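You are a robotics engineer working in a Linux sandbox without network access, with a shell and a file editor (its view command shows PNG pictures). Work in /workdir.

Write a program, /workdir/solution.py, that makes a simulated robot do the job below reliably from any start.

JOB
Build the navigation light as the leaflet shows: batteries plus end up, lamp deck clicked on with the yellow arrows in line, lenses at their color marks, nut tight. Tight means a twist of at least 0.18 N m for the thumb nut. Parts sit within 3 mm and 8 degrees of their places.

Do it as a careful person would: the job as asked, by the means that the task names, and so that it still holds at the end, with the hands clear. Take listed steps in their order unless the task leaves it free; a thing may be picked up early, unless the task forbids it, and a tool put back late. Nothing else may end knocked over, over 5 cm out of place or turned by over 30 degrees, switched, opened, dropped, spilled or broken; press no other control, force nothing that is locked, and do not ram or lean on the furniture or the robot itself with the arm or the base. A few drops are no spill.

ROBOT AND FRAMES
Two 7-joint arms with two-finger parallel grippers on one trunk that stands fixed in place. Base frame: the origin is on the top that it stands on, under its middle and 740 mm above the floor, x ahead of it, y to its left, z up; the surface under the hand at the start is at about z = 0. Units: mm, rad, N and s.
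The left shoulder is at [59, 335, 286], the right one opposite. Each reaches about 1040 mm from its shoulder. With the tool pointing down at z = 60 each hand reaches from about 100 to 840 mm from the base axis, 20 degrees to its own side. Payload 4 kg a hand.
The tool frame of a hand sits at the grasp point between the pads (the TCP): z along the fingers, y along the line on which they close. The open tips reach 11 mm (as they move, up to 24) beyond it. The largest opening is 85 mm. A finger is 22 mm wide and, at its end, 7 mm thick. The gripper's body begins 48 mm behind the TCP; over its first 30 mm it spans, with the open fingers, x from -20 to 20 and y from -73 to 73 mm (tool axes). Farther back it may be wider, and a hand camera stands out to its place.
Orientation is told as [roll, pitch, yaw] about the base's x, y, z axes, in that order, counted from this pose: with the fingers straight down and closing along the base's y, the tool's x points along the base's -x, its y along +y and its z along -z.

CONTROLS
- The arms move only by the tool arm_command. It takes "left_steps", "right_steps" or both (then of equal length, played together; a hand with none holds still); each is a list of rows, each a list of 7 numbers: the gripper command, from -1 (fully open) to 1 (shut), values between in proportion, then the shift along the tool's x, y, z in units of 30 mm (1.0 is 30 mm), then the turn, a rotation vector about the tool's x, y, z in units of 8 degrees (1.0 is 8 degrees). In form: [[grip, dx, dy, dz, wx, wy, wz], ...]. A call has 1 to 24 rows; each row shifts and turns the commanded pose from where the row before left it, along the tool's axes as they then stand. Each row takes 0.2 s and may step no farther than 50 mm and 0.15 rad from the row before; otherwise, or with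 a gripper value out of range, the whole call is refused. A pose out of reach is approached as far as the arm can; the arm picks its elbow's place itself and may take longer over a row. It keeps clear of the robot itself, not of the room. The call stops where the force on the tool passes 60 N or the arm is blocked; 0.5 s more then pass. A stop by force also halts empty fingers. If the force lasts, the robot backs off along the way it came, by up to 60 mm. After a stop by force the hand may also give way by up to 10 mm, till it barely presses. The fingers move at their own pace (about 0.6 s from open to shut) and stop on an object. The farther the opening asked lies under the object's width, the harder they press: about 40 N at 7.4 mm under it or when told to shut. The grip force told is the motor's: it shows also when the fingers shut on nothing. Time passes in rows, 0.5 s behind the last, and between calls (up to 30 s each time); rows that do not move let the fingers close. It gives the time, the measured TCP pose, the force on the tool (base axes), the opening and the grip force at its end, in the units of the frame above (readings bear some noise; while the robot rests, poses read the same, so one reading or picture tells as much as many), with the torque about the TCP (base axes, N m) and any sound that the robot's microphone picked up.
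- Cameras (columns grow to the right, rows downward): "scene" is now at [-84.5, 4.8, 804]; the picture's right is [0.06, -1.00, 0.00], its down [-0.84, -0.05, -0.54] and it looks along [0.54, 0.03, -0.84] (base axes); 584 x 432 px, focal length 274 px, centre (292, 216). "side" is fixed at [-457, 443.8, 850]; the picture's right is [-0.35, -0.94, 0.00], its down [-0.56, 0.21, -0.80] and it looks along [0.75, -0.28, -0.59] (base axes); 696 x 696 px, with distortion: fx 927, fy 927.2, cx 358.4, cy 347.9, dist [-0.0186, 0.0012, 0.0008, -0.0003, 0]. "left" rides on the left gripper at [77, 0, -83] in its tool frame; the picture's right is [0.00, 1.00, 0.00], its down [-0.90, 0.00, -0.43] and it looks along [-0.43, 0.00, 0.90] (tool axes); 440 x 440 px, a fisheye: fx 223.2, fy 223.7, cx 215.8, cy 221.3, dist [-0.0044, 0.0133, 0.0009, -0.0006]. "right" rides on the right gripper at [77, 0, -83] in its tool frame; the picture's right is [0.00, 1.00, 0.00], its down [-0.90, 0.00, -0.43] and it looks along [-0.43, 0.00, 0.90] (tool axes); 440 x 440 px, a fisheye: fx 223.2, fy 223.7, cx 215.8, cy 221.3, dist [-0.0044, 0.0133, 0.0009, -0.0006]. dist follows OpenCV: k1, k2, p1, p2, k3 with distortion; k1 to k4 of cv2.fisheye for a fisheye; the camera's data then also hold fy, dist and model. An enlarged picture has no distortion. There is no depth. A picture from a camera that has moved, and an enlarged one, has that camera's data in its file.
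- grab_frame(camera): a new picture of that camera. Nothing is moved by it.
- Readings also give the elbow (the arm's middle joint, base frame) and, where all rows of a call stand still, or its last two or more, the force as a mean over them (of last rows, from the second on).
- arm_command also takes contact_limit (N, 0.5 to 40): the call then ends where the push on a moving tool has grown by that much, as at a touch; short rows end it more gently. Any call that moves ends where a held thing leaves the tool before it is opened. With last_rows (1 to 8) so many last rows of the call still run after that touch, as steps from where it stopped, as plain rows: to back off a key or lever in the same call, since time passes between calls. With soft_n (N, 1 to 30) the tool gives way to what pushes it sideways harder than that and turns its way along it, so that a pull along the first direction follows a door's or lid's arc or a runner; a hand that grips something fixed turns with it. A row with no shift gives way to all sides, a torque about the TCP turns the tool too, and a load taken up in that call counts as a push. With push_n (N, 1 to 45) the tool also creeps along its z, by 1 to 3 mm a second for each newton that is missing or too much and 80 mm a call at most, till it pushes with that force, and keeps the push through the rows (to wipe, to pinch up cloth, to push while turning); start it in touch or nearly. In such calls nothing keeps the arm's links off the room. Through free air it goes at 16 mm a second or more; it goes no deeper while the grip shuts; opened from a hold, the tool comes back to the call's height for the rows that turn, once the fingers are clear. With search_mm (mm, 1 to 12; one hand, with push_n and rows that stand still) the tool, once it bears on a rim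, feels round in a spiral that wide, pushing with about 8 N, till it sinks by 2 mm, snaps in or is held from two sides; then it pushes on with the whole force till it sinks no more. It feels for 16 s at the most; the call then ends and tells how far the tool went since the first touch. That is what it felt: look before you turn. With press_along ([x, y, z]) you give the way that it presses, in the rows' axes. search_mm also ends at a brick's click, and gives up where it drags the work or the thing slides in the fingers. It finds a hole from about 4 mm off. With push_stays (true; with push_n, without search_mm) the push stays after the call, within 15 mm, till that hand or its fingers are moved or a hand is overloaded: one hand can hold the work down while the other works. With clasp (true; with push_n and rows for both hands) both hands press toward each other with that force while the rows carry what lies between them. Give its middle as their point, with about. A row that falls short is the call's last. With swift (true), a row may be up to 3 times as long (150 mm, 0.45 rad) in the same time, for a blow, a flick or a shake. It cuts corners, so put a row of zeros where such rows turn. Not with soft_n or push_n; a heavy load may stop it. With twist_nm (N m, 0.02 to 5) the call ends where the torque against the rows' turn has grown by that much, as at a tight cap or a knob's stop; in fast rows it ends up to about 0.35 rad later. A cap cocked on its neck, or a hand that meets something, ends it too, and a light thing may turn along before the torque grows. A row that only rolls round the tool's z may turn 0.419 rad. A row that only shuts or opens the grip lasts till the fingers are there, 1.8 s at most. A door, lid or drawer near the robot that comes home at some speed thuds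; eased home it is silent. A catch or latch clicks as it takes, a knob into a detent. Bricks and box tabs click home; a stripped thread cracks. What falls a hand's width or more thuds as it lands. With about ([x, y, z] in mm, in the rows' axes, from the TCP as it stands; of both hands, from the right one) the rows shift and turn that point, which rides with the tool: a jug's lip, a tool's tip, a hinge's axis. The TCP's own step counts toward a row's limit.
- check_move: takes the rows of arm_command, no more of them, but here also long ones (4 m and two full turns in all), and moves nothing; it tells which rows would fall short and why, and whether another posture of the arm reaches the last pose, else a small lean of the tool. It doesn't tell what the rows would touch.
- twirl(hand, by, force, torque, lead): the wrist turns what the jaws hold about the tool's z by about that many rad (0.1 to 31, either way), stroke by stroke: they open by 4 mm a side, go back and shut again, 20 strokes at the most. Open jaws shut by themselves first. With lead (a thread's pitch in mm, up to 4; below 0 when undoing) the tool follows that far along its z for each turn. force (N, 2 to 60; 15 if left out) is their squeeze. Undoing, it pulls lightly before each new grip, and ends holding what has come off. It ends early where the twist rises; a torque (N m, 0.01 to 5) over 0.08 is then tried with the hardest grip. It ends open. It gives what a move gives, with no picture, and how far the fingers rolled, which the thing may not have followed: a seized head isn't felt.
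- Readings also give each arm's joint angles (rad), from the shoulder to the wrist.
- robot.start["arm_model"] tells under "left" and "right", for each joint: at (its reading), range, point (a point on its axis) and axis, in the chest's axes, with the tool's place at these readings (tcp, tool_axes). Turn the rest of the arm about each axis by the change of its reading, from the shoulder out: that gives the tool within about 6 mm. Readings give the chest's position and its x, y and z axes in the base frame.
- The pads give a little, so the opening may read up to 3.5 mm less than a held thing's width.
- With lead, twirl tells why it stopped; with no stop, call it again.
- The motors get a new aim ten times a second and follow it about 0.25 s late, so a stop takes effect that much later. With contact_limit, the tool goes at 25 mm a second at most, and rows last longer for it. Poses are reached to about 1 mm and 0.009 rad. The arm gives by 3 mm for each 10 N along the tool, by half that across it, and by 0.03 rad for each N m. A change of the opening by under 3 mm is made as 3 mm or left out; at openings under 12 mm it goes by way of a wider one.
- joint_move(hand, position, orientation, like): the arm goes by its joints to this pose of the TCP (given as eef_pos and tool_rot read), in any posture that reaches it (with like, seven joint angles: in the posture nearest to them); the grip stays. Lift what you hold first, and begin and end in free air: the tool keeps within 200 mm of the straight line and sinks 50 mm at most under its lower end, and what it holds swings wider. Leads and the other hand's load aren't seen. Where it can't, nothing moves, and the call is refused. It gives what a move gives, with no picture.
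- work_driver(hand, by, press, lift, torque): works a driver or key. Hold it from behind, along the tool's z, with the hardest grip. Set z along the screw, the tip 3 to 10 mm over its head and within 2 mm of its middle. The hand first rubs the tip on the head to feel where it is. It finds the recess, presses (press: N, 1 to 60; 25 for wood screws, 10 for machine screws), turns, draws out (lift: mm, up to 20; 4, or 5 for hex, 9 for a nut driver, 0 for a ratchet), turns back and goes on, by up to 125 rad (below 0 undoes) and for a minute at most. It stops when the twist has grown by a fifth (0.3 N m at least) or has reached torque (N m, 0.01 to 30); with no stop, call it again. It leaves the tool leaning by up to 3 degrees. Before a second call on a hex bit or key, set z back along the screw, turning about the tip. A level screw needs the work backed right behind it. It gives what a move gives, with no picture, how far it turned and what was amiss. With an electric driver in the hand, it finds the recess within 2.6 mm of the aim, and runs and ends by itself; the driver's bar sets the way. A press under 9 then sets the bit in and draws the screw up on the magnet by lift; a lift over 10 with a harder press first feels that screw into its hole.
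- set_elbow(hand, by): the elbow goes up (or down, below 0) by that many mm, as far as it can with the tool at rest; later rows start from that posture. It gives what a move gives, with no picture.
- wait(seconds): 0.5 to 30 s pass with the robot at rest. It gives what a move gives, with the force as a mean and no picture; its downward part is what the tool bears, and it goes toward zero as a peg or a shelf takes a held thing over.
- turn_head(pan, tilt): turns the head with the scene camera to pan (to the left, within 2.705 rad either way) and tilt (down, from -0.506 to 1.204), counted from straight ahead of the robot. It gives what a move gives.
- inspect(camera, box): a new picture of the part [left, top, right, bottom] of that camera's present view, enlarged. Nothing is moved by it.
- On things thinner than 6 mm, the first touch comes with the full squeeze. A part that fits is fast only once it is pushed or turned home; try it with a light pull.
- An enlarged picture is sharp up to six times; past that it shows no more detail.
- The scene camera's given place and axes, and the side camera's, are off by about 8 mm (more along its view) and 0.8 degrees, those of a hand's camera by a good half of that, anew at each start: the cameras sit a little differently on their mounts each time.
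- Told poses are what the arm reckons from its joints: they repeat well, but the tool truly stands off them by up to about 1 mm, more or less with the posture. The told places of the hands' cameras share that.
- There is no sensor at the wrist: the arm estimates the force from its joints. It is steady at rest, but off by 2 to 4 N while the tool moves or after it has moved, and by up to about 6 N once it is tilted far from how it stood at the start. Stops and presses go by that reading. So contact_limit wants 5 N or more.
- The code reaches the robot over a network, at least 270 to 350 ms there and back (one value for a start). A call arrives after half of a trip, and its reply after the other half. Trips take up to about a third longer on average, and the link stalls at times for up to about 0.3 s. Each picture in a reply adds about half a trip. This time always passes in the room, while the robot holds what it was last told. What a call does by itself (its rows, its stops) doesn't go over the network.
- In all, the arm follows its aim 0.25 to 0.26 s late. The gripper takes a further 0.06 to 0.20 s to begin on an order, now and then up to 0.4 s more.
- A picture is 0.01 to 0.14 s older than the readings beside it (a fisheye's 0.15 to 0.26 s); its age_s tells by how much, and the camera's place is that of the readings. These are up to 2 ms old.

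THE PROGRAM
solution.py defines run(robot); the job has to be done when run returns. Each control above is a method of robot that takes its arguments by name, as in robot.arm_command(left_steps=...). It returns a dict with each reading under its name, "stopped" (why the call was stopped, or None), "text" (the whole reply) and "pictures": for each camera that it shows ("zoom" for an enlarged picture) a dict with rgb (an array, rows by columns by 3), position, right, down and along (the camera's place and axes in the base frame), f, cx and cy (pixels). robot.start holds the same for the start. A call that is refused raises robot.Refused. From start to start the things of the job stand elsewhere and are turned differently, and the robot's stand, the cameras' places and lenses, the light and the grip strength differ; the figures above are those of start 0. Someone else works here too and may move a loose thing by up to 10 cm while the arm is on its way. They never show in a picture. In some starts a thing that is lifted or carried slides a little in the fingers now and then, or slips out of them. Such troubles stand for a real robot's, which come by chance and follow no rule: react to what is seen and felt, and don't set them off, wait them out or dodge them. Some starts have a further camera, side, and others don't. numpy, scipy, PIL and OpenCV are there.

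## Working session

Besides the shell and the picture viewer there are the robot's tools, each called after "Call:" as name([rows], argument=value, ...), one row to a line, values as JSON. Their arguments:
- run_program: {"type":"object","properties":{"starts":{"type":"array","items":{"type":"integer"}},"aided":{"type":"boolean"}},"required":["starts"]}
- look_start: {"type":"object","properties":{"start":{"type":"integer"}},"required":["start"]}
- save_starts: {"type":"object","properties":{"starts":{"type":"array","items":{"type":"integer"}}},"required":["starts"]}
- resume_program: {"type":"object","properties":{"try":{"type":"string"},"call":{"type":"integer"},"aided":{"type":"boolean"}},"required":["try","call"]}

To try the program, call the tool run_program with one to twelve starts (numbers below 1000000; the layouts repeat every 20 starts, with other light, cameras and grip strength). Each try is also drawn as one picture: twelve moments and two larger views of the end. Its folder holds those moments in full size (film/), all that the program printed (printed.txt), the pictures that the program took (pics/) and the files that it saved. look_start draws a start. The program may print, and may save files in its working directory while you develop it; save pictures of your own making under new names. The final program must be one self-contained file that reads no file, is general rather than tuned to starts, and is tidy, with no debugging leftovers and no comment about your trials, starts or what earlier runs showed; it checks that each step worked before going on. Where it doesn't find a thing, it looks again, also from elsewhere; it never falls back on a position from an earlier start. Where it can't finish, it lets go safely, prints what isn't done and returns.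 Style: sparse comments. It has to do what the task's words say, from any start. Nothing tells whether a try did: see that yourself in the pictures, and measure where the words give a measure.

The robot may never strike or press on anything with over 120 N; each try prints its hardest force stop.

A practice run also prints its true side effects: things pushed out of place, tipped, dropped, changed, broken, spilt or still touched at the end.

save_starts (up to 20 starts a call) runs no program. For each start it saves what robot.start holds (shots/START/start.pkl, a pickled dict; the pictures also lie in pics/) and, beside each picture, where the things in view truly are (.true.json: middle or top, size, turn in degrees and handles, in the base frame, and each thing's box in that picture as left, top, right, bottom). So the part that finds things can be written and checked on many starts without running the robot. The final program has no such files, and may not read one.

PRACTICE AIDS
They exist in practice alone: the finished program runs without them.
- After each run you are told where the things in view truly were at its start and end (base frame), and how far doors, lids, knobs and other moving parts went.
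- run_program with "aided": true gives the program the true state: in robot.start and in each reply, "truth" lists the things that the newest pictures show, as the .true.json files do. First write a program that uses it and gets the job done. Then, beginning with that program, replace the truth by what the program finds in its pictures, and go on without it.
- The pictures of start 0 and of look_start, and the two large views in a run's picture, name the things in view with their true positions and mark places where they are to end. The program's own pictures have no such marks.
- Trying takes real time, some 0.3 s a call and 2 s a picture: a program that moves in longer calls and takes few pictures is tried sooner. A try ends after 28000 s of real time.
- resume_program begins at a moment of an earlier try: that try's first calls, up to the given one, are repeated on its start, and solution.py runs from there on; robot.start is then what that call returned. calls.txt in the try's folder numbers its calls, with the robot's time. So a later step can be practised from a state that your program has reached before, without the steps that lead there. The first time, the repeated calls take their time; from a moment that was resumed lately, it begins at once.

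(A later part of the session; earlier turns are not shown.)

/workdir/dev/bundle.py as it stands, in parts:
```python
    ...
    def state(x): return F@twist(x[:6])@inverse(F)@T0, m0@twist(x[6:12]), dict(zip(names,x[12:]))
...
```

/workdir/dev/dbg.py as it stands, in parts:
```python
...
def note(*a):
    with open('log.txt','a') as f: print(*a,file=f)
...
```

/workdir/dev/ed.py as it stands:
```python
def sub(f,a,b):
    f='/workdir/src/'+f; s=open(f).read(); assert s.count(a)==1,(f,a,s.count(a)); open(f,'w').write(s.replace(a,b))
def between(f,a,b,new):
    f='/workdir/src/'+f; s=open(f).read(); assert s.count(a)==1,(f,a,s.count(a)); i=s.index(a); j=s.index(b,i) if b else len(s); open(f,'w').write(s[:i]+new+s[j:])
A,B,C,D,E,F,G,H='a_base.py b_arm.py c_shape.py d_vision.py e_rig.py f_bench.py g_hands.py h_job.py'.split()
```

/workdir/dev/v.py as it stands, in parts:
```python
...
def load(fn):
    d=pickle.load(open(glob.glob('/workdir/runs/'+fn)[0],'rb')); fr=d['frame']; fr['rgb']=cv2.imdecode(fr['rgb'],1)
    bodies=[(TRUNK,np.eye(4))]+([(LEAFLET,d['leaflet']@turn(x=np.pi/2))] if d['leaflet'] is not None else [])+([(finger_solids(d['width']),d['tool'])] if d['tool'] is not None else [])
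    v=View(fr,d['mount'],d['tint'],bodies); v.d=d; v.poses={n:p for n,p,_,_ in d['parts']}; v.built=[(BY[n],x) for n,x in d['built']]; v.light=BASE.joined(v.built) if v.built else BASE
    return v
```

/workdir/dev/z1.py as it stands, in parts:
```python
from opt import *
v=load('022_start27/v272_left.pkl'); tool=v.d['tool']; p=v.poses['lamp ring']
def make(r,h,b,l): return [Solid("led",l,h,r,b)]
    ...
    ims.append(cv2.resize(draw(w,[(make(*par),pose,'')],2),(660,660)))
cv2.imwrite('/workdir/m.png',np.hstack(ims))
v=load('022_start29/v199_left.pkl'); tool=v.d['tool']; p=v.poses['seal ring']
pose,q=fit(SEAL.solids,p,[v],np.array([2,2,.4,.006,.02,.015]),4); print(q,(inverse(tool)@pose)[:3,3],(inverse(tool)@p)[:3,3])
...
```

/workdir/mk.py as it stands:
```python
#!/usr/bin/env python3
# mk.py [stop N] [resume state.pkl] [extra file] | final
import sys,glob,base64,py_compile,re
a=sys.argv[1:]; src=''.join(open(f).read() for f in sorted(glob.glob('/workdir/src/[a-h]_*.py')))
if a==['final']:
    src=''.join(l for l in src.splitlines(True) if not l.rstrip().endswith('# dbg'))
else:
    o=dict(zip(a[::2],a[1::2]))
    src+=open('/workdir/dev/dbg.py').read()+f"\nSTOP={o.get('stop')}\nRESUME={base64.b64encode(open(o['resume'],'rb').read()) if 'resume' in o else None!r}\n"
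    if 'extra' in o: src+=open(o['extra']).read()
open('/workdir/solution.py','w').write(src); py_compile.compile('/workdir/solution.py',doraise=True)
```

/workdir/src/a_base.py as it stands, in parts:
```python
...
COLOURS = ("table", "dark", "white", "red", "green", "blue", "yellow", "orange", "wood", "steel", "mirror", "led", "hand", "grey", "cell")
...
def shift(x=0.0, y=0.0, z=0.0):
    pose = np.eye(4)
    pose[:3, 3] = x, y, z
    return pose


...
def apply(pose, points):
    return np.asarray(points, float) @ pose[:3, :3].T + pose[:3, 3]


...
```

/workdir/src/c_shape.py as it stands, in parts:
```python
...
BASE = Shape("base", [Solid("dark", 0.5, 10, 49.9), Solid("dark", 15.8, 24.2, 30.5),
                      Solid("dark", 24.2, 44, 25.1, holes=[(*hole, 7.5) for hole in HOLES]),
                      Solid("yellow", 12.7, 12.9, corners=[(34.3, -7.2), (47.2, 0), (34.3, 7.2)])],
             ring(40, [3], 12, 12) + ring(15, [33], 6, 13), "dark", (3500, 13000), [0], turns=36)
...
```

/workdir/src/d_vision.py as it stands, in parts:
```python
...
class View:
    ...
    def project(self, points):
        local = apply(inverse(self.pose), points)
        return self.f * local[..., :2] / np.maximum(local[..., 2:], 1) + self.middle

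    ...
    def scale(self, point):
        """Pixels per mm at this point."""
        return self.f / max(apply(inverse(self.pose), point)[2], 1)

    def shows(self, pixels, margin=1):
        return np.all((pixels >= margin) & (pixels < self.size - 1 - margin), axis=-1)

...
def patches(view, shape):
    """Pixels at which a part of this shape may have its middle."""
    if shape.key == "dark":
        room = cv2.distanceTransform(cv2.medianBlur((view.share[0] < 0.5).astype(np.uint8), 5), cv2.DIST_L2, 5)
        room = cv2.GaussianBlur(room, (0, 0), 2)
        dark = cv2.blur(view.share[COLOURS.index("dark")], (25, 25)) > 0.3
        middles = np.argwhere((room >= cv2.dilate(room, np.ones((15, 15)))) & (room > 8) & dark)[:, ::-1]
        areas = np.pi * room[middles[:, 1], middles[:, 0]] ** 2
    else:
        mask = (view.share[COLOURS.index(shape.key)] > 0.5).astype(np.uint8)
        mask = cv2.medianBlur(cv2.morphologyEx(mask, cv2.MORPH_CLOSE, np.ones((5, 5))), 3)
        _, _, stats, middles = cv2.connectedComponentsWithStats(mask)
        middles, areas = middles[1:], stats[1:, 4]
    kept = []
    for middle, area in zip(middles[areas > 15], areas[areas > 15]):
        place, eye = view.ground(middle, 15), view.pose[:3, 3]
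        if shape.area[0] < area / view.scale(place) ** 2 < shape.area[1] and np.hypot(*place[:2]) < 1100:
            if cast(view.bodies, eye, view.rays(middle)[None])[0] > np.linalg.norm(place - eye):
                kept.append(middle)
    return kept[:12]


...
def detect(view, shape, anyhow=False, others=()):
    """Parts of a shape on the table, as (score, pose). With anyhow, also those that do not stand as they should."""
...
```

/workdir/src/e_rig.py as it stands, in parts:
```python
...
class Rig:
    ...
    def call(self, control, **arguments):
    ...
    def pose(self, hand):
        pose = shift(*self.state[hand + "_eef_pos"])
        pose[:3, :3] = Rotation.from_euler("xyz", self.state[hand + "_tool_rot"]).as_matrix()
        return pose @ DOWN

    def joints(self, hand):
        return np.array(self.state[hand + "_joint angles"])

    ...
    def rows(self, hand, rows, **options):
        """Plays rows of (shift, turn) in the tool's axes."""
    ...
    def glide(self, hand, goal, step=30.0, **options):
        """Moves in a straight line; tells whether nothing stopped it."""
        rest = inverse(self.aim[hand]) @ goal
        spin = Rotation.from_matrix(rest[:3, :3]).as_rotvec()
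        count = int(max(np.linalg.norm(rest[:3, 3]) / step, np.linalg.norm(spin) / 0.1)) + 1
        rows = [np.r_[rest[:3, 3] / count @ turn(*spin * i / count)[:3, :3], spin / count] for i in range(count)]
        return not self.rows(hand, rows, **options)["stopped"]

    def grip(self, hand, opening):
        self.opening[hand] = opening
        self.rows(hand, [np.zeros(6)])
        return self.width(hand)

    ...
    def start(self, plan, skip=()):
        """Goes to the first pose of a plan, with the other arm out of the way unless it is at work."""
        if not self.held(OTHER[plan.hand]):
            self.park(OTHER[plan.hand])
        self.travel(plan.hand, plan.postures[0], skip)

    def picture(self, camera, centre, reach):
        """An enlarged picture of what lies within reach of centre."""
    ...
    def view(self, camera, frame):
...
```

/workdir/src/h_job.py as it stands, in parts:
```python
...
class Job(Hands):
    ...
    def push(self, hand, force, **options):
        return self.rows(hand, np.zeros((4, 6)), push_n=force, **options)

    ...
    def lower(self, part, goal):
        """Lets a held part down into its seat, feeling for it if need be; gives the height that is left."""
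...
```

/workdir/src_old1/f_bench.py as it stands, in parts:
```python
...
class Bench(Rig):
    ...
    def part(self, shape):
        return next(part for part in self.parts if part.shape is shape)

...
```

```bash
cd /workdir; cut -c1-420 runs/024_start27/log.txt | tail -48 | cut -c1-400
```

```text
   measure base 0.98 (315.9 43.3 -0.0|y178.0 t0.0) was (315.8 43.4 -0.0|y178.0 t0.0) TRUE d[-0.2  0.4 46.2] y87.0 t0
   grip thumb nut q0.91 [-0.1 0.9 0.1|0.0 -0.1 -0.0] loose q0.93 [-1.2 0.9 1.3|-0.0 -1.7 -0.0] TRUE d[-0.3  1.2  0.3] y-28.0 t0
  #382 [650.2] arm_c r  p[316.2, 44.0, 186.9] r[0.005, -0.004, -2.48] F[0.5, 0.8, 0.2] Tz-0.18 w25.6/52.5  
  #383 [651.4] arm_c r  p[315.7, 43.3, 175.5] r[0.005, 0.0, -2.48] F[1.2, 0.2, 1.0] Tz-0.05 w25.6/51.8  
  #384 [652.6] arm_c r  p[316.0, 43.6, 169.4] r[0.005, 0.0, -2.48] F[0.2, -1.0, 2.6] Tz0.05 w25.6/52.4  
  #385 [653.7] arm_c r  p[315.4, 44.5, 175.3] r[0.005, 0.0, -2.48] F[1.0, 0.6, -0.6] Tz-0.09 w25.6/51.5  
  #386 [654.9] arm_c r  p[315.9, 45.0, 168.7] r[0.005, 0.0, -2.48] F[0.4, 0.0, 1.0] Tz-0.04 w25.6/51.9  
  #387 [656.0] arm_c r  p[315.3, 43.9, 175.2] r[0.005, -0.002, -2.48] F[1.7, 0.8, -0.3] Tz-0.1 w25.6/51.5  
  #388 [657.2] arm_c r  p[315.8, 43.5, 169.0] r[0.005, 0.0, -2.48] F[-1.1, 1.6, 2.5] Tz-0.03 w25.6/52.0  
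  #389 [658.3] arm_c r  p[315.2, 44.4, 175.0] r[0.005, -0.002, -2.48] F[-0.3, 0.7, 0.2] Tz-0.22 w25.6/51.6  
  #390 [659.5] arm_c r  p[315.6, 44.0, 168.5] r[0.005, 0.0, -2.48] F[1.4, 0.0, 0.7] Tz-0.05 w25.6/51.9  
  #391 [661.3] arm_c r {'contact_limit': 7} p[315.9, 43.6, 159.1] r[0.004, 0.0, -2.48] F[0.6, 2.0, 1.3] Tz0.0 w25.6/51.6 STOP:stopped in row 4 (right hand): the force on the tool changed by as much as was asked; the commanded pose now l 
   thumb nut height 8.1 off [ 0.33 -0.68]
  #392 [662.9] arm_c r {'push_n': 4} p[315.7, 43.9, 159.1] r[0.005, 0.0, -2.48] F[1.7, -0.2, 3.0] Tz0.01 w25.6/51.9  
   height 8.14920393035473
   nut [('light bas', [316.0, 43.0, 22.0], 87.0, 0), ('lid', [317.0, 43.0, 116.0], 71.0, 0), ('thumb nut', [316.0, 43.0, 138.0], -29.0, 0)]
  #394 [725.7] twirl r {'by': 15, 'lead': 1.0, 'force': 15, 'torque': 0.25} p[316.5, 43.4, 156.0] r[0.011, 0.004, 1.375] F[0.8, 0.7, 0.9] Tz-0.12 w38.5/0.0  fingers rolled: 14.992 | strokes: 6
force: [-0.88, -0.74, -0.56]
left_torque: [-0.1, -0.37, 0.22]
left_grip_width: 24.1
left_grip_force: 0.1
left_joint angles: [0.017, -0.099, 0.017, 1.147, -0.002, 1.306, -1.995]
left_elbow: [18.1, 336.2, 705.0]
right_eef_pos: [316.5, 43.4, 156.0]
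right_tool_rot: [0.011, 0.004, 1.375]
right_ft_force: [0.8, 0.7, 0.9]
right_mean force: [0.51, 0.78, 0.96]
right_torque: [-0.23, -0.06, -0.12]
right_grip_width: 38.5
right_grip_force: 0.0
right_joint angles: [1.332, 0.541, 0.555, 1.724, -0.34, 0.979, -2.414]
right_elbow: [118.1, -117.9, 645.1]
chest position: [-0.2, 0.0, 285.8]
chest axes: [[1.0, 0.0, 0.0], [0.0, 1.0, 0.0], [0.0, 0.0, 1.0]]
head pan, tilt: [0.0, 1.1]
fingers rolled: 14.992
strokes: 6
   nut [('light bas', [317.0, 42.0, 22.0], 85.0, 0), ('lid', [317.0, 42.0, 116.0], 70.0, 0), ('thumb nut', [317.0, 42.0, 135.0], -171.0, 0)]
  #396 [788.2] twirl r {'by': 15, 'lead': 1.0, 'force': 15, 'torque': 0.25} p[317.5, 43.7, 152.9] r[0.007, -0.002, 0.326] F[0.7, 1.3, -0.3] Tz-0.01 w38.2/0.0  fingers rolled: 13.614 | strokes: 5

   nut [('light bas', [317.0, 43.0, 22.0], 82.0, 0), ('lid', [317.0, 42.0, 116.0], 67.0, 0), ('thumb nut', [317.0, 43.0, 133.0], 125.0, 0)]
  #398 [867.4] twirl r {'by': 15, 'lead': 1.0, 'force': 15, 'torque': 0.25} p[316.2, 44.5, 152.9] r[-0.007, -0.016, 3.021] F[0.6, 1.4, 2.4] Tz-0.05 w38.2/0.1 STOP:the twist at the wrist rose to the torque asked for fingers rolled: 9.861 | strokes: 7 | stopped: the twist at the wrist rose to the torque asked for

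   nut [('light bas', [316.0, 44.0, 22.0], 32.0, 0), ('lid', [316.0, 44.0, 116.0], 15.0, 0), ('thumb nut', [316.0, 44.0, 131.0], -142.0, 0)]
  #400 [869.3] arm_c r  p[315.8, 44.0, 203.4] r[-0.007, -0.014, 3.021] F[1.2, 1.0, 1.3] Tz-0.15 w0.0/39.6  
   measure base 0.83 (315.6 44.7 -0.0|y178.0 t0.0) was (315.9 43.3 -0.0|y178.0 t0.0) TRUE d[-0.1 -0.7 46.2] y32.0 t0
   confirm thumb nut q0.80 (0.2 0.3 1.6|y-0.0 t0.5) TRUE d[-0.6  0.4  0.1] y-142.0 t0
STATE 402 12
```

```bash
cd /workdir && cat > dev/e1.py <<'X'

def _tr(self): return [(t['name'][:9],t['centre'], t['yaw'],t['tilt']) for t in self.state.get('truth', []) if 'nut' in t['name'] or 'base' in t['name'] or 'lid' in t['name']]
def screw_nut(self, part, goal):
    hand = part.hand
    self.lower(part, goal)
    def look(): self.picture(hand, apply(goal, (0, 0, 5)), 60); note("   nut", _tr(self))
    look()
    part.hand = None
    for _ in range(7):
        reply = self.call("twirl", hand=hand, by=15, lead=1.0, force=15)
        self.aim[hand] = self.pose(hand)
        look()
        if "twist" in reply["text"] or reply['stopped']:
            break
    self.opening[hand]=38
    q=self.joints(hand)[6]; note('q7',q)
    self.rows(hand,[[0,0,0,0,0,-0.3]]*3); note('q7',self.joints(hand)[6])
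    self.grip(hand,0)
    self.push(hand,20,push_stays=True); look()
    for k in range(24):
        self.rows(hand,[[0,0,0,0,0,0.06],[0]*6,[0]*6],push_n=20,push_stays=True); look()
        if abs(self.state[hand+'_torque'][2])>1.1 or self.heard: break
    self.grip(hand,40); look()
    self.glide(hand, shift(z=50)@self.pose(hand))
Job.screw_nut=screw_nut
X
./mk.py resume runs/023_start27/state_369.pkl extra dev/e1.py
```

```text
(no output)
```

Call:
resume_program(try="023_start27", call=369, aided=true)

```text
start 27: the program ran to its end; ended at 1225 s after 92 calls; force stops 0; side effects: none; picture: runs/025_start27/film.png
truly, at the start (base frame, mm): light base middle [317.0, 42.0, 22.0], turned 87.0 degrees; battery middle [364.0, 434.0, 25.0], turned -17.0 degrees; battery middle [434.0, 20.0, 25.0], turned 26.0 degrees; battery middle [483.0, 344.0, 25.0], turned 12.0 degrees; battery middle [194.0, 89.0, 25.0], turned 107.0 degrees; seal ring middle [222.0, 216.0, 4.0], turned -58.0 degrees; lamp ring middle [276.0, -334.0, 10.0], turned 146.0 degrees; lens segment middle [221.0, 29.0, 18.0], turned 52.0 degrees; lens segment middle [455.0, 134.0, 18.0], turned 59.0 degrees; lens segment middle [93.0, 110.0, 18.0], turned 160.0 degrees; lid middle [297.0, -88.0, 8.0], turned 33.0 degrees; lamp deck middle [147.0, -67.0, 32.0], turned -45.0 degrees; thumb nut middle [374.0, -196.0, 8.0], turned -86.0 degrees; cell block middle [370.0, 218.0, 9.0], turned -90.0 degrees; navigation light leaflet middle [601.0, 26.0, 133.0], turned -90.0 degrees
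truly, at the end (base frame, mm): light base middle [321.0, 53.0, 22.0], turned -56.0 degrees; seal ring middle [322.0, 52.0, 28.0], turned 159.0 degrees; lens segment middle [341.0, 44.0, 92.0], turned -23.0 degrees; lens segment middle [305.0, 42.0, 92.0], turned -148.0 degrees; lid middle [321.0, 52.0, 116.0], turned -77.0 degrees; lamp deck middle [321.0, 53.0, 84.0], turned -56.0 degrees; thumb nut middle [321.0, 53.0, 131.0], turned 100.0 degrees; cell block middle [370.0, 218.0, 9.0], turned -90.0 degrees; navigation light leaflet middle [601.0, 26.0, 133.0], turned -90.0 degrees
```

```bash
cd /workdir; grep -A200 'thumb nut height' runs/025_start27/log.txt | sed -e "s/('light bas', //; s/('lid', //; s/('thumb nut', //" | cut -c1-250 | sed -e "s/{'push_n': 20, 'push_stays': True}/P/"
```

```text
   thumb nut height 7.9 off [0.85 0.12]
   nut [[316.0, 43.0, 22.0], 87.0, 0), [316.0, 43.0, 116.0], 71.0, 0), [316.0, 43.0, 138.0], -33.0, 0)]
  #391 [721.5] twirl r {'by': 15, 'lead': 1.0, 'force': 15} p[314.7, 42.9, 156.8] r[-0.007, 0.005, 1.358] F[0.4, 2.4, 1.6] Tz-0.07 w38.2/0.1  fingers rolled: 14.992 | strokes: 6
   nut [[315.0, 42.0, 22.0], 85.0, 0), [315.0, 42.0, 116.0], 69.0, 0), [315.0, 42.0, 135.0], -176.0, 0)]
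  #393 [782.6] twirl r {'by': 15, 'lead': 1.0, 'force': 15} p[315.4, 42.7, 154.0] r[0.012, 0.012, 0.49] F[0.5, 0.9, 1.4] Tz-0.05 w38.2/0.0  fingers rolled: 13.439 | strokes: 5
   nut [[315.0, 42.0, 22.0], 84.0, 0), [315.0, 42.0, 116.0], 68.0, 0), [315.0, 42.0, 133.0], 134.0, 0)]
  #395 [858.2] twirl r {'by': 15, 'lead': 1.0, 'force': 15} p[316.2, 43.7, 152.6] r[-0.01, -0.012, -2.51] F[-0.9, -0.9, 0.0] Tz-0.11 w38.2/0.1  fingers rolled: 11.362 | strokes: 7
   nut [[317.0, 42.0, 22.0], 19.0, 0), [317.0, 42.0, 116.0], 2.0, 0), [317.0, 42.0, 131.0], -157.0, 0)]
  #397 [938.3] twirl r {'by': 15, 'lead': 1.0, 'force': 15} p[318.0, 44.6, 150.0] r[0.0, -0.019, -2.632] F[-1.2, 0.6, 1.8] Tz-0.05 w38.2/0.1  fingers rolled: 6.405 | strokes: 10
   nut [[319.0, 46.0, 22.0], -5.0, 0), [319.0, 45.0, 116.0], -23.0, 0), [319.0, 46.0, 131.0], 166.0, 0)]
  #399 [1026.8] twirl r {'by': 15, 'lead': 1.0, 'force': 15} p[317.4, 51.8, 150.7] r[0.002, -0.018, 3.1] F[-1.2, 2.6, 1.4] Tz-0.14 w38.2/0.0  fingers rolled: 9.983 | strokes: 11
   nut [[318.0, 51.0, 22.0], 114.0, 0), [318.0, 51.0, 116.0], 95.0, 0), [318.0, 51.0, 131.0], -76.0, 0)]
  #401 [1091.5] twirl r {'by': 15, 'lead': 1.0, 'force': 15} p[320.6, 52.7, 149.9] r[0.009, 0.007, 0.475] F[0.5, 0.0, -1.0] Tz-0.05 w38.2/0.1  fingers rolled: 12.043 | strokes: 7
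   nut [[319.0, 50.0, 22.0], 145.0, 0), [319.0, 50.0, 116.0], 126.0, 0), [319.0, 50.0, 131.0], -46.0, 0)]
  #403 [1163.3] twirl r {'by': 15, 'lead': 1.0, 'force': 15} p[321.4, 52.5, 147.2] r[-0.002, -0.011, 1.213] F[1.2, 1.5, 1.4] Tz0.05 w38.2/0.0  fingers rolled: 8.692 | strokes: 8
   nut [[320.0, 51.0, 22.0], -53.0, 0), [320.0, 50.0, 116.0], -73.0, 0), [320.0, 51.0, 131.0], 115.0, 0)]
q7 -2.538
  #405 [1165.4] arm_c r  p[321.2, 52.5, 147.7] r[-0.009, -0.006, 2.117] F[2.0, 1.4, 1.5] Tz-0.17 w38.2/0.0  
q7 -2.072
  #406 [1166.8] arm_c r  p[320.1, 51.8, 147.2] r[-0.005, -0.005, 2.114] F[-0.8, 0.4, 2.1] Tz-0.23 w25.6/51.7  
  #407 [1168.5] arm_c r P p[320.0, 51.8, 147.1] r[-0.007, -0.005, 2.115] F[-3.6, -3.2, 19.3] Tz-0.23 w25.6/52.0  
   nut [[321.0, 51.0, 22.0], -53.0, 0), [320.0, 50.0, 116.0], -73.0, 0), [321.0, 51.0, 131.0], 115.0, 0)]
  #409 [1170.4] arm_c r P p[320.1, 52.1, 146.6] r[-0.007, -0.007, 2.056] F[-2.2, -5.2, 20.0] Tz0.24 w25.6/51.9  
   nut [[321.0, 51.0, 22.0], -54.0, 0), [320.0, 51.0, 116.0], -73.0, 0), [321.0, 51.0, 131.0], 115.0, 0)]
  #411 [1172.4] arm_c r P p[320.1, 52.4, 145.8] r[-0.007, -0.009, 1.997] F[-3.4, -2.9, 18.7] Tz0.16 w25.6/51.4  
   nut [[321.0, 51.0, 22.0], -54.0, 0), [320.0, 51.0, 116.0], -73.0, 0), [321.0, 51.0, 131.0], 114.0, 0)]
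  #413 [1174.4] arm_c r P p[320.2, 52.6, 144.8] r[-0.007, -0.011, 1.934] F[-3.1, -5.2, 19.4] Tz0.03 w25.6/51.8  
   nut [[321.0, 51.0, 22.0], -54.0, 0), [320.0, 51.0, 116.0], -73.0, 0), [321.0, 51.0, 131.0], 114.0, 0)]
  #415 [1176.4] arm_c r P p[320.2, 52.9, 144.1] r[-0.005, -0.012, 1.874] F[-3.1, -4.6, 19.7] Tz-0.07 w25.6/51.8  
   nut [[321.0, 51.0, 22.0], -54.0, 0), [320.0, 51.0, 116.0], -73.0, 0), [321.0, 51.0, 131.0], 114.0, 0)]
  #417 [1178.4] arm_c r P p[320.2, 53.0, 143.3] r[-0.007, -0.017, 1.813] F[-3.1, -2.5, 18.6] Tz0.0 w25.2/51.8  
   nut [[321.0, 51.0, 22.0], -54.0, 0), [321.0, 51.0, 116.0], -73.0, 0), [321.0, 51.0, 131.0], 114.0, 0)]
  #419 [1180.3] arm_c r P p[320.6, 53.2, 142.3] r[-0.007, -0.016, 1.754] F[-3.6, -3.7, 18.9] Tz0.1 w24.8/51.5  
   nut [[321.0, 51.0, 22.0], -54.0, 0), [321.0, 51.0, 116.0], -73.0, 0), [321.0, 52.0, 131.0], 114.0, 0)]
  #421 [1182.3] arm_c r P p[320.4, 53.4, 141.7] r[-0.007, -0.016, 1.7] F[-4.2, -2.2, 21.0] Tz0.21 w25.2/51.8  
   nut [[321.0, 52.0, 22.0], -54.0, 0), [321.0, 51.0, 116.0], -74.0, 0), [321.0, 52.0, 131.0], 114.0, 0)]
  #423 [1184.3] arm_c r P p[320.6, 53.6, 141.3] r[-0.007, -0.015, 1.639] F[-3.6, -3.3, 19.9] Tz0.42 w25.2/51.7  
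   nut [[321.0, 52.0, 22.0], -54.0, 0), [321.0, 51.0, 116.0], -74.0, 0), [321.0, 52.0, 131.0], 112.0, 0)]
  #425 [1186.3] arm_c r P p[320.9, 53.9, 141.1] r[-0.003, -0.016, 1.583] F[-2.0, -2.9, 20.6] Tz0.36 w25.2/52.3  
   nut [[321.0, 52.0, 22.0], -54.0, 0), [321.0, 51.0, 116.0], -74.0, 0), [321.0, 52.0, 131.0], 110.0, 0)]
  #427 [1188.3] arm_c r P p[320.9, 54.1, 140.9] r[-0.005, -0.014, 1.524] F[-3.2, -3.1, 20.2] Tz0.34 w25.2/51.8  
   nut [[321.0, 52.0, 22.0], -54.0, 0), [321.0, 51.0, 116.0], -75.0, 0), [321.0, 52.0, 131.0], 108.0, 0)]
  #429 [1190.4] arm_c r P p[321.0, 53.9, 140.3] r[-0.006, -0.017, 1.458] F[-1.9, -1.1, 19.4] Tz0.36 w25.6/51.6  
   nut [[321.0, 52.0, 22.0], -54.0, 0), [321.0, 51.0, 116.0], -75.0, 0), [321.0, 52.0, 131.0], 107.0, 0)]
  #431 [1192.3] arm_c r P p[321.3, 54.0, 139.9] r[-0.002, -0.016, 1.402] F[-2.2, -0.3, 21.5] Tz0.32 w25.6/51.5  
   nut [[321.0, 52.0, 22.0], -54.0, 0), [321.0, 51.0, 116.0], -75.0, 0), [321.0, 52.0, 131.0], 107.0, 0)]
  #433 [1194.3] arm_c r P p[321.4, 54.1, 138.8] r[-0.002, -0.019, 1.335] F[-4.6, -2.0, 19.7] Tz0.14 w25.6/51.1  
   nut [[321.0, 52.0, 22.0], -55.0, 0), [321.0, 51.0, 116.0], -75.0, 0), [321.0, 52.0, 131.0], 107.0, 0)]
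  #435 [1196.3] arm_c r P p[321.4, 54.3, 138.1] r[0.0, -0.015, 1.274] F[-1.9, -1.9, 19.4] Tz0.26 w25.6/51.7  
   nut [[321.0, 52.0, 22.0], -55.0, 0), [321.0, 51.0, 116.0], -75.0, 0), [321.0, 52.0, 131.0], 107.0, 0)]
  #437 [1198.3] arm_c r P p[321.5, 53.7, 138.1] r[0.0, -0.017, 1.218] F[-0.9, -1.7, 19.7] Tz0.19 w25.6/51.8  
   nut [[321.0, 52.0, 22.0], -55.0, 0), [321.0, 52.0, 116.0], -76.0, 0), [321.0, 52.0, 131.0], 106.0, 0)]
  #439 [1200.2] arm_c r P p[321.7, 53.9, 138.1] r[0.0, -0.016, 1.154] F[-2.6, -0.2, 18.4] Tz0.09 w25.2/52.1  
   nut [[321.0, 52.0, 22.0], -55.0, 0), [321.0, 52.0, 116.0], -76.0, 0), [321.0, 52.0, 131.0], 106.0, 0)]
  #441 [1202.2] arm_c r P p[321.6, 53.6, 138.1] r[0.002, -0.015, 1.099] F[-2.7, -2.1, 20.4] Tz0.1 w25.2/51.2  
   nut [[321.0, 52.0, 22.0], -55.0, 0), [321.0, 52.0, 116.0], -76.0, 0), [321.0, 52.0, 131.0], 105.0, 0)]
  #443 [1204.2] arm_c r P p[321.6, 53.5, 138.1] r[0.002, -0.016, 1.04] F[-3.1, -2.4, 19.5] Tz0.06 w24.8/51.8  
   nut [[321.0, 52.0, 22.0], -55.0, 0), [321.0, 52.0, 116.0], -76.0, 0), [321.0, 52.0, 131.0], 103.0, 0)]
  #445 [1206.2] arm_c r P p[321.8, 53.8, 138.1] r[0.003, -0.015, 0.981] F[-0.7, -3.7, 19.1] Tz0.13 w24.8/52.0  
   nut [[321.0, 52.0, 22.0], -55.0, 0), [321.0, 52.0, 116.0], -76.0, 0), [322.0, 52.0, 131.0], 101.0, 0)]
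  #447 [1208.3] arm_c r P p[322.2, 54.2, 138.1] r[0.003, -0.016, 0.926] F[-1.6, -2.5, 18.6] Tz0.52 w25.2/51.8  
   nut [[321.0, 52.0, 22.0], -55.0, 0), [321.0, 52.0, 116.0], -77.0, 0), [322.0, 53.0, 131.0], 101.0, 0)]
  #449 [1210.2] arm_c r P p[322.7, 54.7, 138.0] r[0.004, -0.014, 0.869] F[-0.1, -0.5, 21.3] Tz0.59 w25.2/51.7  
   nut [[321.0, 53.0, 22.0], -55.0, 0), [321.0, 52.0, 116.0], -77.0, 0), [322.0, 53.0, 131.0], 100.0, 0)]
  #451 [1212.2] arm_c r P p[323.4, 55.0, 137.9] r[0.005, -0.017, 0.806] F[-0.1, -0.4, 20.4] Tz0.44 w25.6/51.8  
   nut [[321.0, 53.0, 22.0], -56.0, 0), [321.0, 52.0, 116.0], -77.0, 0), [322.0, 52.0, 131.0], 100.0, 0)]
  #453 [1214.2] arm_c r P p[323.9, 55.6, 137.9] r[0.003, -0.016, 0.742] F[0.7, 0.8, 19.0] Tz0.22 w25.6/50.8  
   nut [[321.0, 53.0, 22.0], -56.0, 0), [321.0, 52.0, 116.0], -77.0, 0), [321.0, 52.0, 131.0], 100.0, 0)]
  #455 [1216.2] arm_c r P p[324.3, 55.8, 138.1] r[0.005, -0.019, 0.679] F[1.7, 1.5, 19.5] Tz0.23 w25.6/51.0  
   nut [[321.0, 53.0, 22.0], -56.0, 0), [321.0, 52.0, 116.0], -77.0, 0), [321.0, 52.0, 131.0], 100.0, 0)]
  #457 [1219.0] arm_c r  p[324.4, 54.6, 136.8] r[0.009, -0.019, 0.672] F[1.6, 0.4, 17.4] Tz0.11 w37.4/2.8  
   nut [[321.0, 53.0, 22.0], -56.0, 0), [321.0, 52.0, 116.0], -77.0, 0), [321.0, 52.0, 131.0], 100.0, 0)]
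  #459 [1221.3] arm_c r  p[321.6, 51.6, 176.1] r[0.01, -0.011, 0.663] F[0.5, 0.6, 0.7] Tz-0.08 w40.0/0.1  
   measure base 0.75 (321.7 53.3 0.0|y100.2 t0.0) was (316.4 43.4 -0.0|y178.0 t0.0) TRUE d[-4.6 -9.6 46.2] y-56.0 t0
   confirm thumb nut q0.58 (0.1 -0.1 1.7|y-0.0 t0.5) TRUE d[0.7 0.3 0.2] y100.0 t0
STATE 461 12
```

```bash
cd /workdir && python - <<'X'
import json,glob,numpy as np,pickle
for s in range(20):
    T={}
    for f in glob.glob(f'shots/{s}/pics/*.true.json'):
        for x in json.load(open(f))['things']: T[(x['name'],tuple(x['centre']))]=x
    T=list(T.values())
    b=[x for x in T if x['name']=='light base'][0]; L=[x for x in T if 'leaflet' in x['name']][0]; d=[x for x in T if 'deck' in x['name']]
    a=np.radians(L['yaw']+90); n=np.array([np.cos(a),np.sin(a)]); rel=np.array(b['centre'][:2])-L['centre'][:2]
    near=sorted((round(float(np.linalg.norm(np.subtract(x['centre'][:2],b['centre'][:2])))),x['name'][:7]) for x in T if x is not b)[:2]
    print(s,len(T),'base',b['centre'][:2],b['yaw'],'leaf',L['centre'][:2],L['yaw'],'front gap',round(-rel@n-96),'deck',d[0]['centre'][:2] if d else None,near)
st=pickle.load(open('shots/0/start.pkl','rb')); print(st['arm_model']['right']['range'])
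X
```

```text
0 15 base [557.0, 161.0] 114.0 leaf [479.0, -318.0] 178.0 front gap 385 deck [223.0, 103.0] [(144, 'seal ri'), (157, 'battery')]
1 15 base [123.0, 55.0] 2.0 leaf [580.0, 107.0] -92.0 front gap 359 deck [168.0, -109.0] [(163, 'battery'), (170, 'lamp de')]
2 15 base [284.0, 115.0] -40.0 leaf [651.0, -92.0] -92.0 front gap 278 deck [167.0, -182.0] [(102, 'battery'), (127, 'lamp ri')]
3 15 base [147.0, 126.0] 9.0 leaf [567.0, 7.0] -89.0 front gap 322 deck [169.0, -98.0] [(88, 'battery'), (93, 'battery')]
4 15 base [340.0, 55.0] 86.0 leaf [599.0, 165.0] -90.0 front gap 163 deck [199.0, -94.0] [(96, 'lamp ri'), (108, 'battery')]
5 15 base [211.0, -99.0] 93.0 leaf [470.0, -178.0] -88.0 front gap 160 deck [182.0, -206.0] [(103, 'lens se'), (111, 'lamp de')]
6 15 base [337.0, -116.0] 80.0 leaf [625.0, -91.0] -89.0 front gap 192 deck [144.0, -160.0] [(122, 'battery'), (155, 'battery')]
7 15 base [317.0, 42.0] 87.0 leaf [601.0, 26.0] -90.0 front gap 188 deck [147.0, -67.0] [(97, 'lens se'), (119, 'battery')]
8 15 base [340.0, -183.0] 167.0 leaf [624.0, -24.0] -91.0 front gap 185 deck [184.0, -186.0] [(105, 'lamp ri'), (108, 'battery')]
9 15 base [379.0, 75.0] 91.0 leaf [627.0, 167.0] -87.0 front gap 156 deck [220.0, 29.0] [(92, 'battery'), (119, 'battery')]
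10 15 base [264.0, -151.0] -68.0 leaf [661.0, 63.0] -88.0 front gap 308 deck [251.0, 29.0] [(180, 'lamp de'), (185, 'battery')]
11 15 base [332.0, -7.0] -63.0 leaf [553.0, 18.0] -87.0 front gap 126 deck [123.0, -134.0] [(102, 'battery'), (105, 'battery')]
12 15 base [275.0, -317.0] -99.0 leaf [631.0, -64.0] -91.0 front gap 256 deck [311.0, -160.0] [(136, 'thumb n'), (161, 'lamp de')]
13 15 base [329.0, -84.0] 178.0 leaf [599.0, 38.0] -81.0 front gap 190 deck [179.0, -175.0] [(97, 'battery'), (109, 'lens se')]
14 15 base [216.0, 106.0] 6.0 leaf [551.0, 140.0] -93.0 front gap 237 deck [323.0, -44.0] [(84, 'battery'), (110, 'battery')]
15 15 base [270.0, -2.0] 90.0 leaf [562.0, -107.0] -94.0 front gap 203 deck [132.0, -196.0] [(85, 'battery'), (119, 'battery')]
16 15 base [364.0, -65.0] -174.0 leaf [565.0, 23.0] -95.0 front gap 97 deck [226.0, -102.0] [(143, 'lamp de'), (160, 'thumb n')]
17 15 base [315.0, -29.0] 92.0 leaf [593.0, -3.0] -86.0 front gap 183 deck [116.0, -51.0] [(101, 'battery'), (108, 'battery')]
18 15 base [259.0, -53.0] -76.0 leaf [593.0, 87.0] -97.0 front gap 218 deck [61.0, -124.0] [(128, 'battery'), (131, 'lens se')]
19 15 base [340.0, -67.0] -103.0 leaf [613.0, -32.0] -88.0 front gap 178 deck [283.0, -218.0] [(103, 'thumb n'), (128, 'lamp ri')]
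[[-3.05433, 3.05433], [-2.19911, 2.19911], [-3.05433, 3.05433], [0.03491, 2.53073], [-3.05433, 3.05433], [-2.04204, 2.04204], [-3.05433, 3.05433]]
```

```bash
cd /workdir/dev && cat > z2.py <<'X'
from v import *
import os
ims=[]
for run,b in (('022_start29',(379,75,20)),('022_start27',(317,42,20))):
    for f in sorted(glob.glob(f'/workdir/runs/{run}/v0[0-2]*_scene.pkl'))[:19]:
        v=load(f[14:]); u=v.project(np.array(b,float))
        if v.shows(u,10):
            P=patches(v,BASE); print(f[-14:],u,v.scale(np.array(b,float)),np.array(P).round().tolist(),[(round(s,2),p[:2,3]) for s,p in detect(v,BASE)])
            if v.size[0]==584 and len(ims)<6 and v.shows(u,70): ims.append(np.vstack([v.rgb[...,::-1],cv2.cvtColor((v.share[0]*255).astype('u1'),8)]))
cv2.imwrite('/workdir/m.png',np.hstack(ims[:4]))
X
python z2.py
```

```text
v007_scene.pkl [268.8  194.59] 0.30502706174524796 [[272, 197], [583, 418]] [(np.float64(0.77), array([376.8 ,  67.34]))]
v014_scene.pkl [384.07  89.82] 1.4250051802416432 [] []
v018_scene.pkl [373.78 343.48] 1.5875096445518153 [] []
v007_scene.pkl [280.92 212.44] 0.253254058957997 [[445, 133], [465, 180], [280, 212], [504, 281], [518, 327], [525, 341], [542, 373], [551, 398], [564, 431]] [(np.float64(0.82), array([324.51,  45.42]))]
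v013_scene.pkl [ 31.2  168.42] 1.4786254751308336 [] []
v014_scene.pkl [428.2  168.42] 1.4786254751308336 [] []
v017_scene.pkl [ 54.6  407.82] 1.4786254751308336 [[37, 431]] []
v018_scene.pkl [410.7  407.82] 1.4786254751308336 [[407, 414]] []
```

View /workdir/m.png

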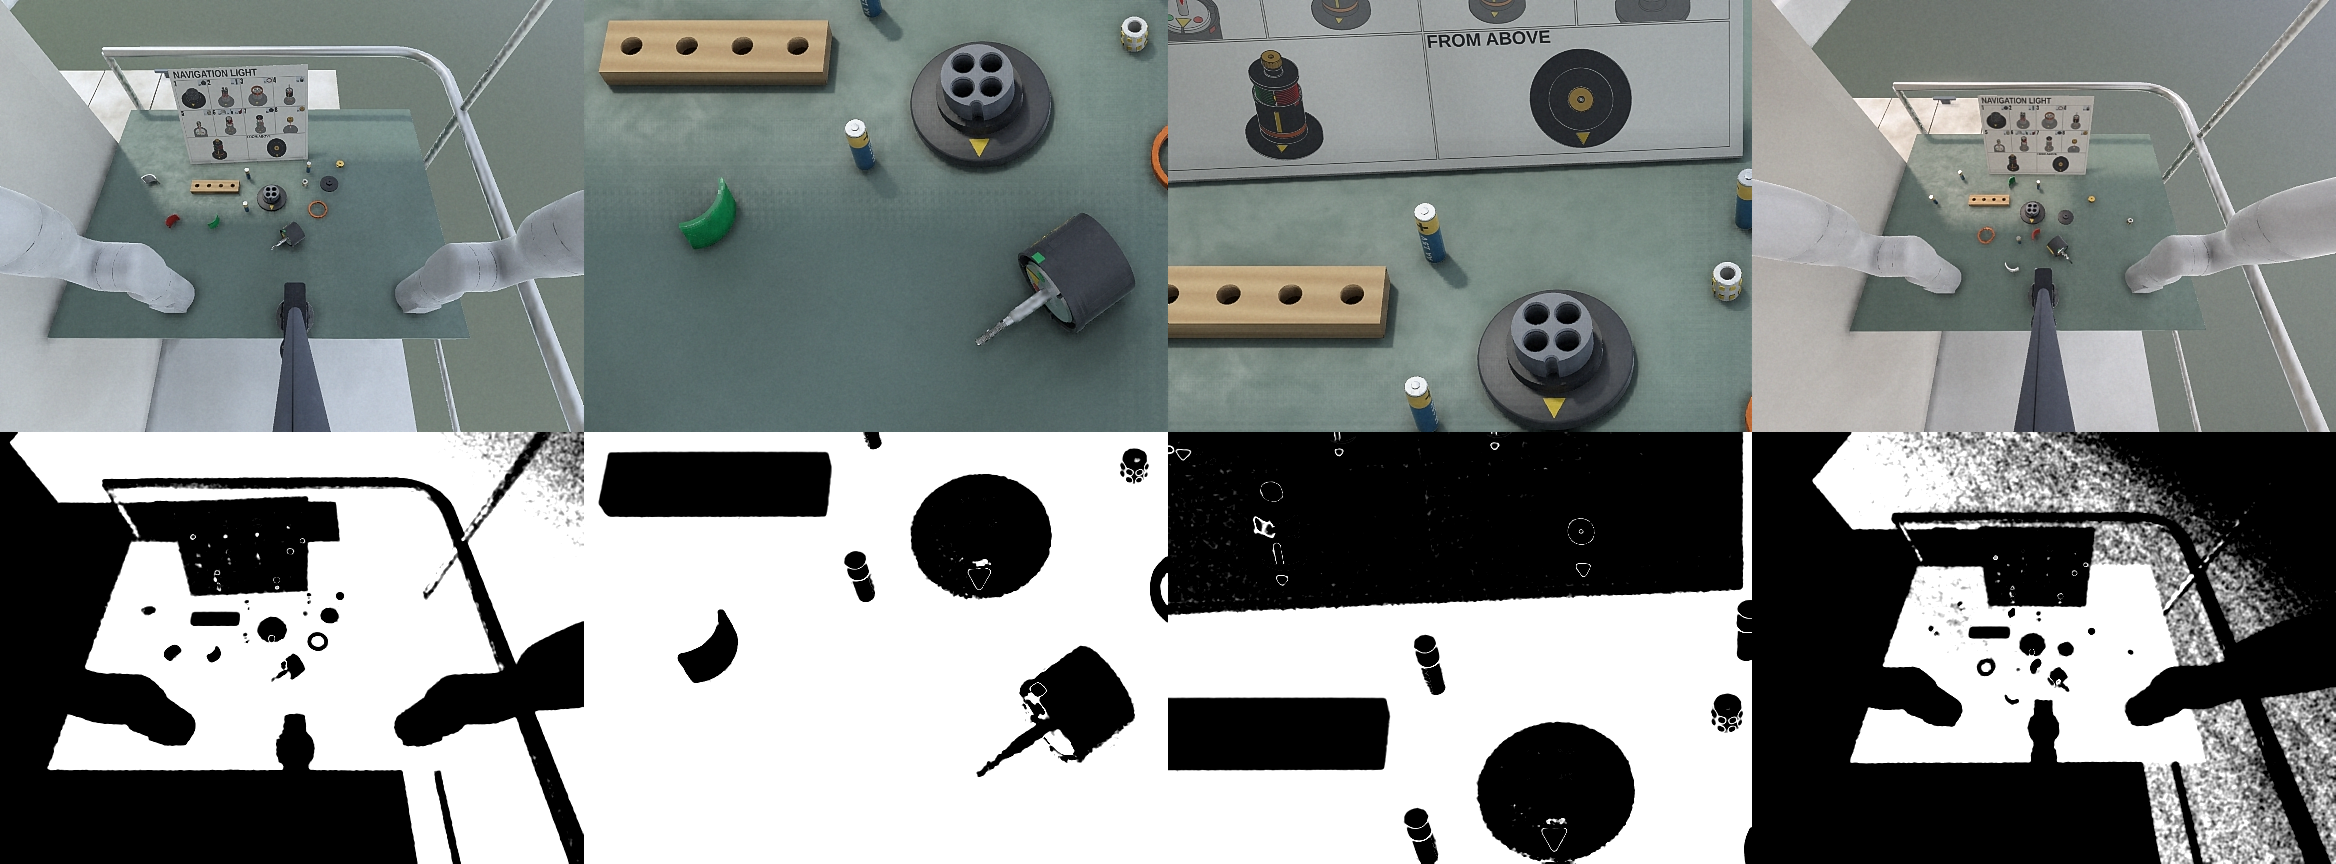

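```bash
cd /workdir/dev && python - <<'X'
from ed import *
sub(D,'''        dark = cv2.blur(view.share[COLOURS.index("dark")], (25, 25)) > 0.3
        middles = np.argwhere((room >= cv2.dilate(room, np.ones((15, 15)))) & (room > 8) & dark)[:, ::-1]''','''        grey = cv2.blur(view.share[COLOURS.index("grey")], (25, 25)) > 0.3
        middles = np.argwhere((room >= cv2.dilate(room, np.ones((15, 15)))) & (room > 8) & grey)[:, ::-1]''')
X
python z2.py; cat t1.py; ls ../runs | head -12
```

```text
v007_scene.pkl [268.8  194.59] 0.30502706174524796 [[272, 197], [583, 418]] [(np.float64(0.77), array([376.8 ,  67.34]))]
v014_scene.pkl [384.07  89.82] 1.4250051802416432 [] []
v018_scene.pkl [373.78 343.48] 1.5875096445518153 [] []
v007_scene.pkl [280.92 212.44] 0.253254058957997 [[445, 133], [465, 180], [280, 212], [504, 281], [518, 327], [525, 341], [542, 373], [551, 398], [564, 431]] [(np.float64(0.82), array([324.51,  45.42]))]
v013_scene.pkl [ 31.2  168.42] 1.4786254751308336 [] []
v014_scene.pkl [428.2  168.42] 1.4786254751308336 [] []
v017_scene.pkl [ 54.6  407.82] 1.4786254751308336 [[37, 431]] []
v018_scene.pkl [410.7  407.82] 1.4786254751308336 [[407, 414]] []
from v import *
ims=[]
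for s in range(20,26):
    fs=sorted(glob.glob(f'/workdir/runs/009_start{s}/pics/*zoom.png')); tr=json.load(open(f'/workdir/runs/009_start{s}/truth.json'))
    tint=table_tint(frame(fs[1])['rgb']); t0=time.time(); out=[]
    v=View(frame(glob.glob(f'/workdir/runs/009_start{s}/pics/00[1-9]_scene.png')[0]),np.eye(4),tint); Lf=find_leaflet(v)
    t=[t for t in tr if 'leaflet' in t['name']][0]; T=shift(*t['centre'][:2])@turn(z=(t['yaw']-90)*DEG)@shift(96.5)
    print(s,'leaflet',(inverse(T)@Lf)[:2,3],round(heading((inverse(T)@Lf)[:2,0])/DEG,1),round(time.time()-t0,1))
    for k,f in enumerate(fs):
        v=View(frame(f),np.eye(4),tint,[(LEAFLET,Lf@turn(x=np.pi/2)),(TRUNK,np.eye(4))]); items=[]
        for sh in SHAPES:
            for sc,T in detect(v,sh):
                c=apply(T,sh.centre); t=min(tr,key=lambda t:np.linalg.norm(c[:2]-t['centre'][:2])); d=np.linalg.norm(c[:2]-t['centre'][:2])
                ok=d<45 and t['name'].replace('light ','').replace(' segment','') in sh.name
                out.append((sh.name,ok,round(float(sc),2),'' if ok else t['name'][:6] if d<60 else str(c[:2].astype(int)))); items.append((sh.solids,T,f'{sh.name[:6]} {sc:.2f}'))
        if k==1 or (k==4 and s in(20,22)): ims.append(draw(v,items))
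    print(s,np.round(tint,2),round(time.time()-t0,1))
    print('  '+'; '.join(f"{sh.name} {' '.join(str(o[2]) for o in out if o[0]==sh.name and o[1])} "+''.join(f'!{o[2]}{o[3]} ' for o in out if o[0]==sh.name and not o[1]) for sh in SHAPES))
mont.mont(ims[:4],'/workdir/m.png',2,980)
002_start2
003_start2
004_start2
005_start2
006_start2
007_start2
008_start2
009_start20
009_start21
009_start22
009_start23
009_start24
```

```bash
cd /workdir/dev && cat > z3.py <<'X'
from v import *
v=load('022_start29/v014_scene.pkl'); view=v
room = cv2.distanceTransform(cv2.medianBlur((view.share[0] < 0.5).astype(np.uint8), 5), cv2.DIST_L2, 5)
room = cv2.GaussianBlur(room, (0, 0), 2)
m=np.argwhere((room >= cv2.dilate(room, np.ones((15, 15)))) & (room > 8))
for y,x in m: print(x,y,room[y,x],np.pi*room[y,x]**2/1.425**2, cv2.blur(view.share[COLOURS.index("grey")], (25, 25))[y,x])
X
python z3.py
```

```text
59 52 31.438038 1529.0828 0.0
60 52 31.438038 1529.0828 0.0
61 52 31.438038 1529.0828 0.0
62 52 31.438038 1529.0828 0.0
63 52 31.438038 1529.0828 0.0
64 52 31.438038 1529.0828 0.0
65 52 31.438038 1529.0828 0.0
66 52 31.438038 1529.0828 0.0
67 52 31.438038 1529.0828 0.0
68 52 31.438038 1529.0828 0.0
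69 52 31.438038 1529.0828 0.0
70 52 31.438038 1529.0828 0.0
71 52 31.438038 1529.0828 0.0
72 52 31.438038 1529.0828 0.0
73 52 31.438038 1529.0828 0.0
74 52 31.438038 1529.0828 0.0
75 52 31.438038 1529.0828 0.0
76 52 31.438038 1529.0828 0.0
77 52 31.438038 1529.0828 0.0
78 52 31.438038 1529.0828 0.0
79 52 31.438038 1529.0828 0.0
80 52 31.438038 1529.0828 0.0
81 52 31.438038 1529.0828 0.0
82 52 31.438038 1529.0828 0.0
83 52 31.438038 1529.0828 0.0
84 52 31.438038 1529.0828 0.0
85 52 31.438038 1529.0828 0.0
86 52 31.438038 1529.0828 0.0
87 52 31.438038 1529.0828 0.0
88 52 31.438038 1529.0828 0.0
89 52 31.438038 1529.0828 0.0
90 52 31.438038 1529.0828 0.0
91 52 31.438038 1529.0828 0.0
92 52 31.438038 1529.0828 0.0
93 52 31.438038 1529.0828 0.0
94 52 31.438038 1529.0828 0.0
95 52 31.438038 1529.0828 0.0
96 52 31.438038 1529.0828 0.0
97 52 31.438038 1529.0828 0.0
98 52 31.438038 1529.0828 0.0
99 52 31.438038 1529.0828 0.0
100 52 31.438038 1529.0828 0.0
101 52 31.438038 1529.0828 0.0
102 52 31.438038 1529.0828 0.0
103 52 31.438038 1529.0828 0.0
104 52 31.438038 1529.0828 0.0
105 52 31.438038 1529.0828 0.0
106 52 31.438038 1529.0828 0.0
107 52 31.438038 1529.0828 0.0
108 52 31.438038 1529.0828 0.0
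109 52 31.438038 1529.0828 0.0
110 52 31.438038 1529.0828 0.0
111 52 31.438038 1529.0828 0.0
112 52 31.438038 1529.0828 0.0
113 52 31.438038 1529.0828 0.0
114 52 31.438038 1529.0828 0.0
115 52 31.438038 1529.0828 0.0
116 52 31.438038 1529.0828 0.0
117 52 31.438038 1529.0828 0.0
118 52 31.438038 1529.0828 0.0
119 52 31.438038 1529.0828 0.0
120 52 31.438038 1529.0828 0.0
121 52 31.438038 1529.0828 0.0
122 52 31.438038 1529.0828 0.0
123 52 31.438038 1529.0828 0.0
124 52 31.438038 1529.0828 0.0
125 52 31.438038 1529.0828 0.0
126 52 31.438038 1529.0828 0.0
127 52 31.438038 1529.0828 0.0
128 52 31.438038 1529.0828 0.0
129 52 31.438038 1529.0828 0.0
130 52 31.438038 1529.0828 0.0
131 52 31.438038 1529.0828 0.0
132 52 31.438038 1529.0828 0.0
133 52 31.438038 1529.0828 0.0
134 52 31.438038 1529.0828 0.0
135 52 31.438038 1529.0828 0.0
136 52 31.438038 1529.0828 0.0
137 52 31.438038 1529.0828 0.0
138 52 31.438038 1529.0828 0.0
139 52 31.438038 1529.0828 0.0
140 52 31.438038 1529.0828 0.0
141 52 31.438038 1529.0828 0.0
142 52 31.438038 1529.0828 0.0
143 52 31.438038 1529.0828 0.0
144 52 31.438038 1529.0828 0.0
145 52 31.438038 1529.0828 0.0
146 52 31.438038 1529.0828 0.0
147 52 31.438038 1529.0828 0.0
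148 52 31.438038 1529.0828 0.0
149 52 31.438038 1529.0828 0.0
150 52 31.438038 1529.0828 0.0
151 52 31.438038 1529.0828 0.0
152 52 31.438038 1529.0828 0.0
153 52 31.438038 1529.0828 0.0
154 52 31.438038 1529.0828 0.0
155 52 31.438038 1529.0828 0.0
156 52 31.438038 1529.0828 0.0
157 52 31.438038 1529.0828 0.0
158 52 31.438038 1529.0828 0.0
159 52 31.438038 1529.0828 0.0
160 52 31.438038 1529.0828 0.0
161 52 31.438038 1529.0828 0.0
162 52 31.438038 1529.0828 0.0
163 52 31.438038 1529.0828 0.0
164 52 31.438038 1529.0828 0.0
165 52 31.438038 1529.0828 0.0
166 52 31.438038 1529.0828 0.0
167 52 31.438038 1529.0828 0.0
168 52 31.438038 1529.0828 0.0
169 52 31.438038 1529.0828 0.0
170 52 31.438038 1529.0828 0.0
171 52 31.438038 1529.0828 0.0
172 52 31.438038 1529.0828 0.0
173 52 31.438038 1529.0828 0.0
174 52 31.438038 1529.0828 0.0
175 52 31.438038 1529.0828 0.0
176 52 31.438038 1529.0828 0.0
177 52 31.438038 1529.0828 0.0
178 52 31.438038 1529.0828 0.0
179 52 31.438038 1529.0828 0.0
180 52 31.438038 1529.0828 0.0
181 52 31.438038 1529.0828 0.0
205 52 31.410233 1526.3792 0.0
206 52 31.410233 1526.3792 0.0
393 85 41.67967 2687.6248 0.9921638
274 138 8.344979 107.738434 0.3093862
121 230 15.448359 369.21967 0.0
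500 266 38.293446 2268.658 1.0
```

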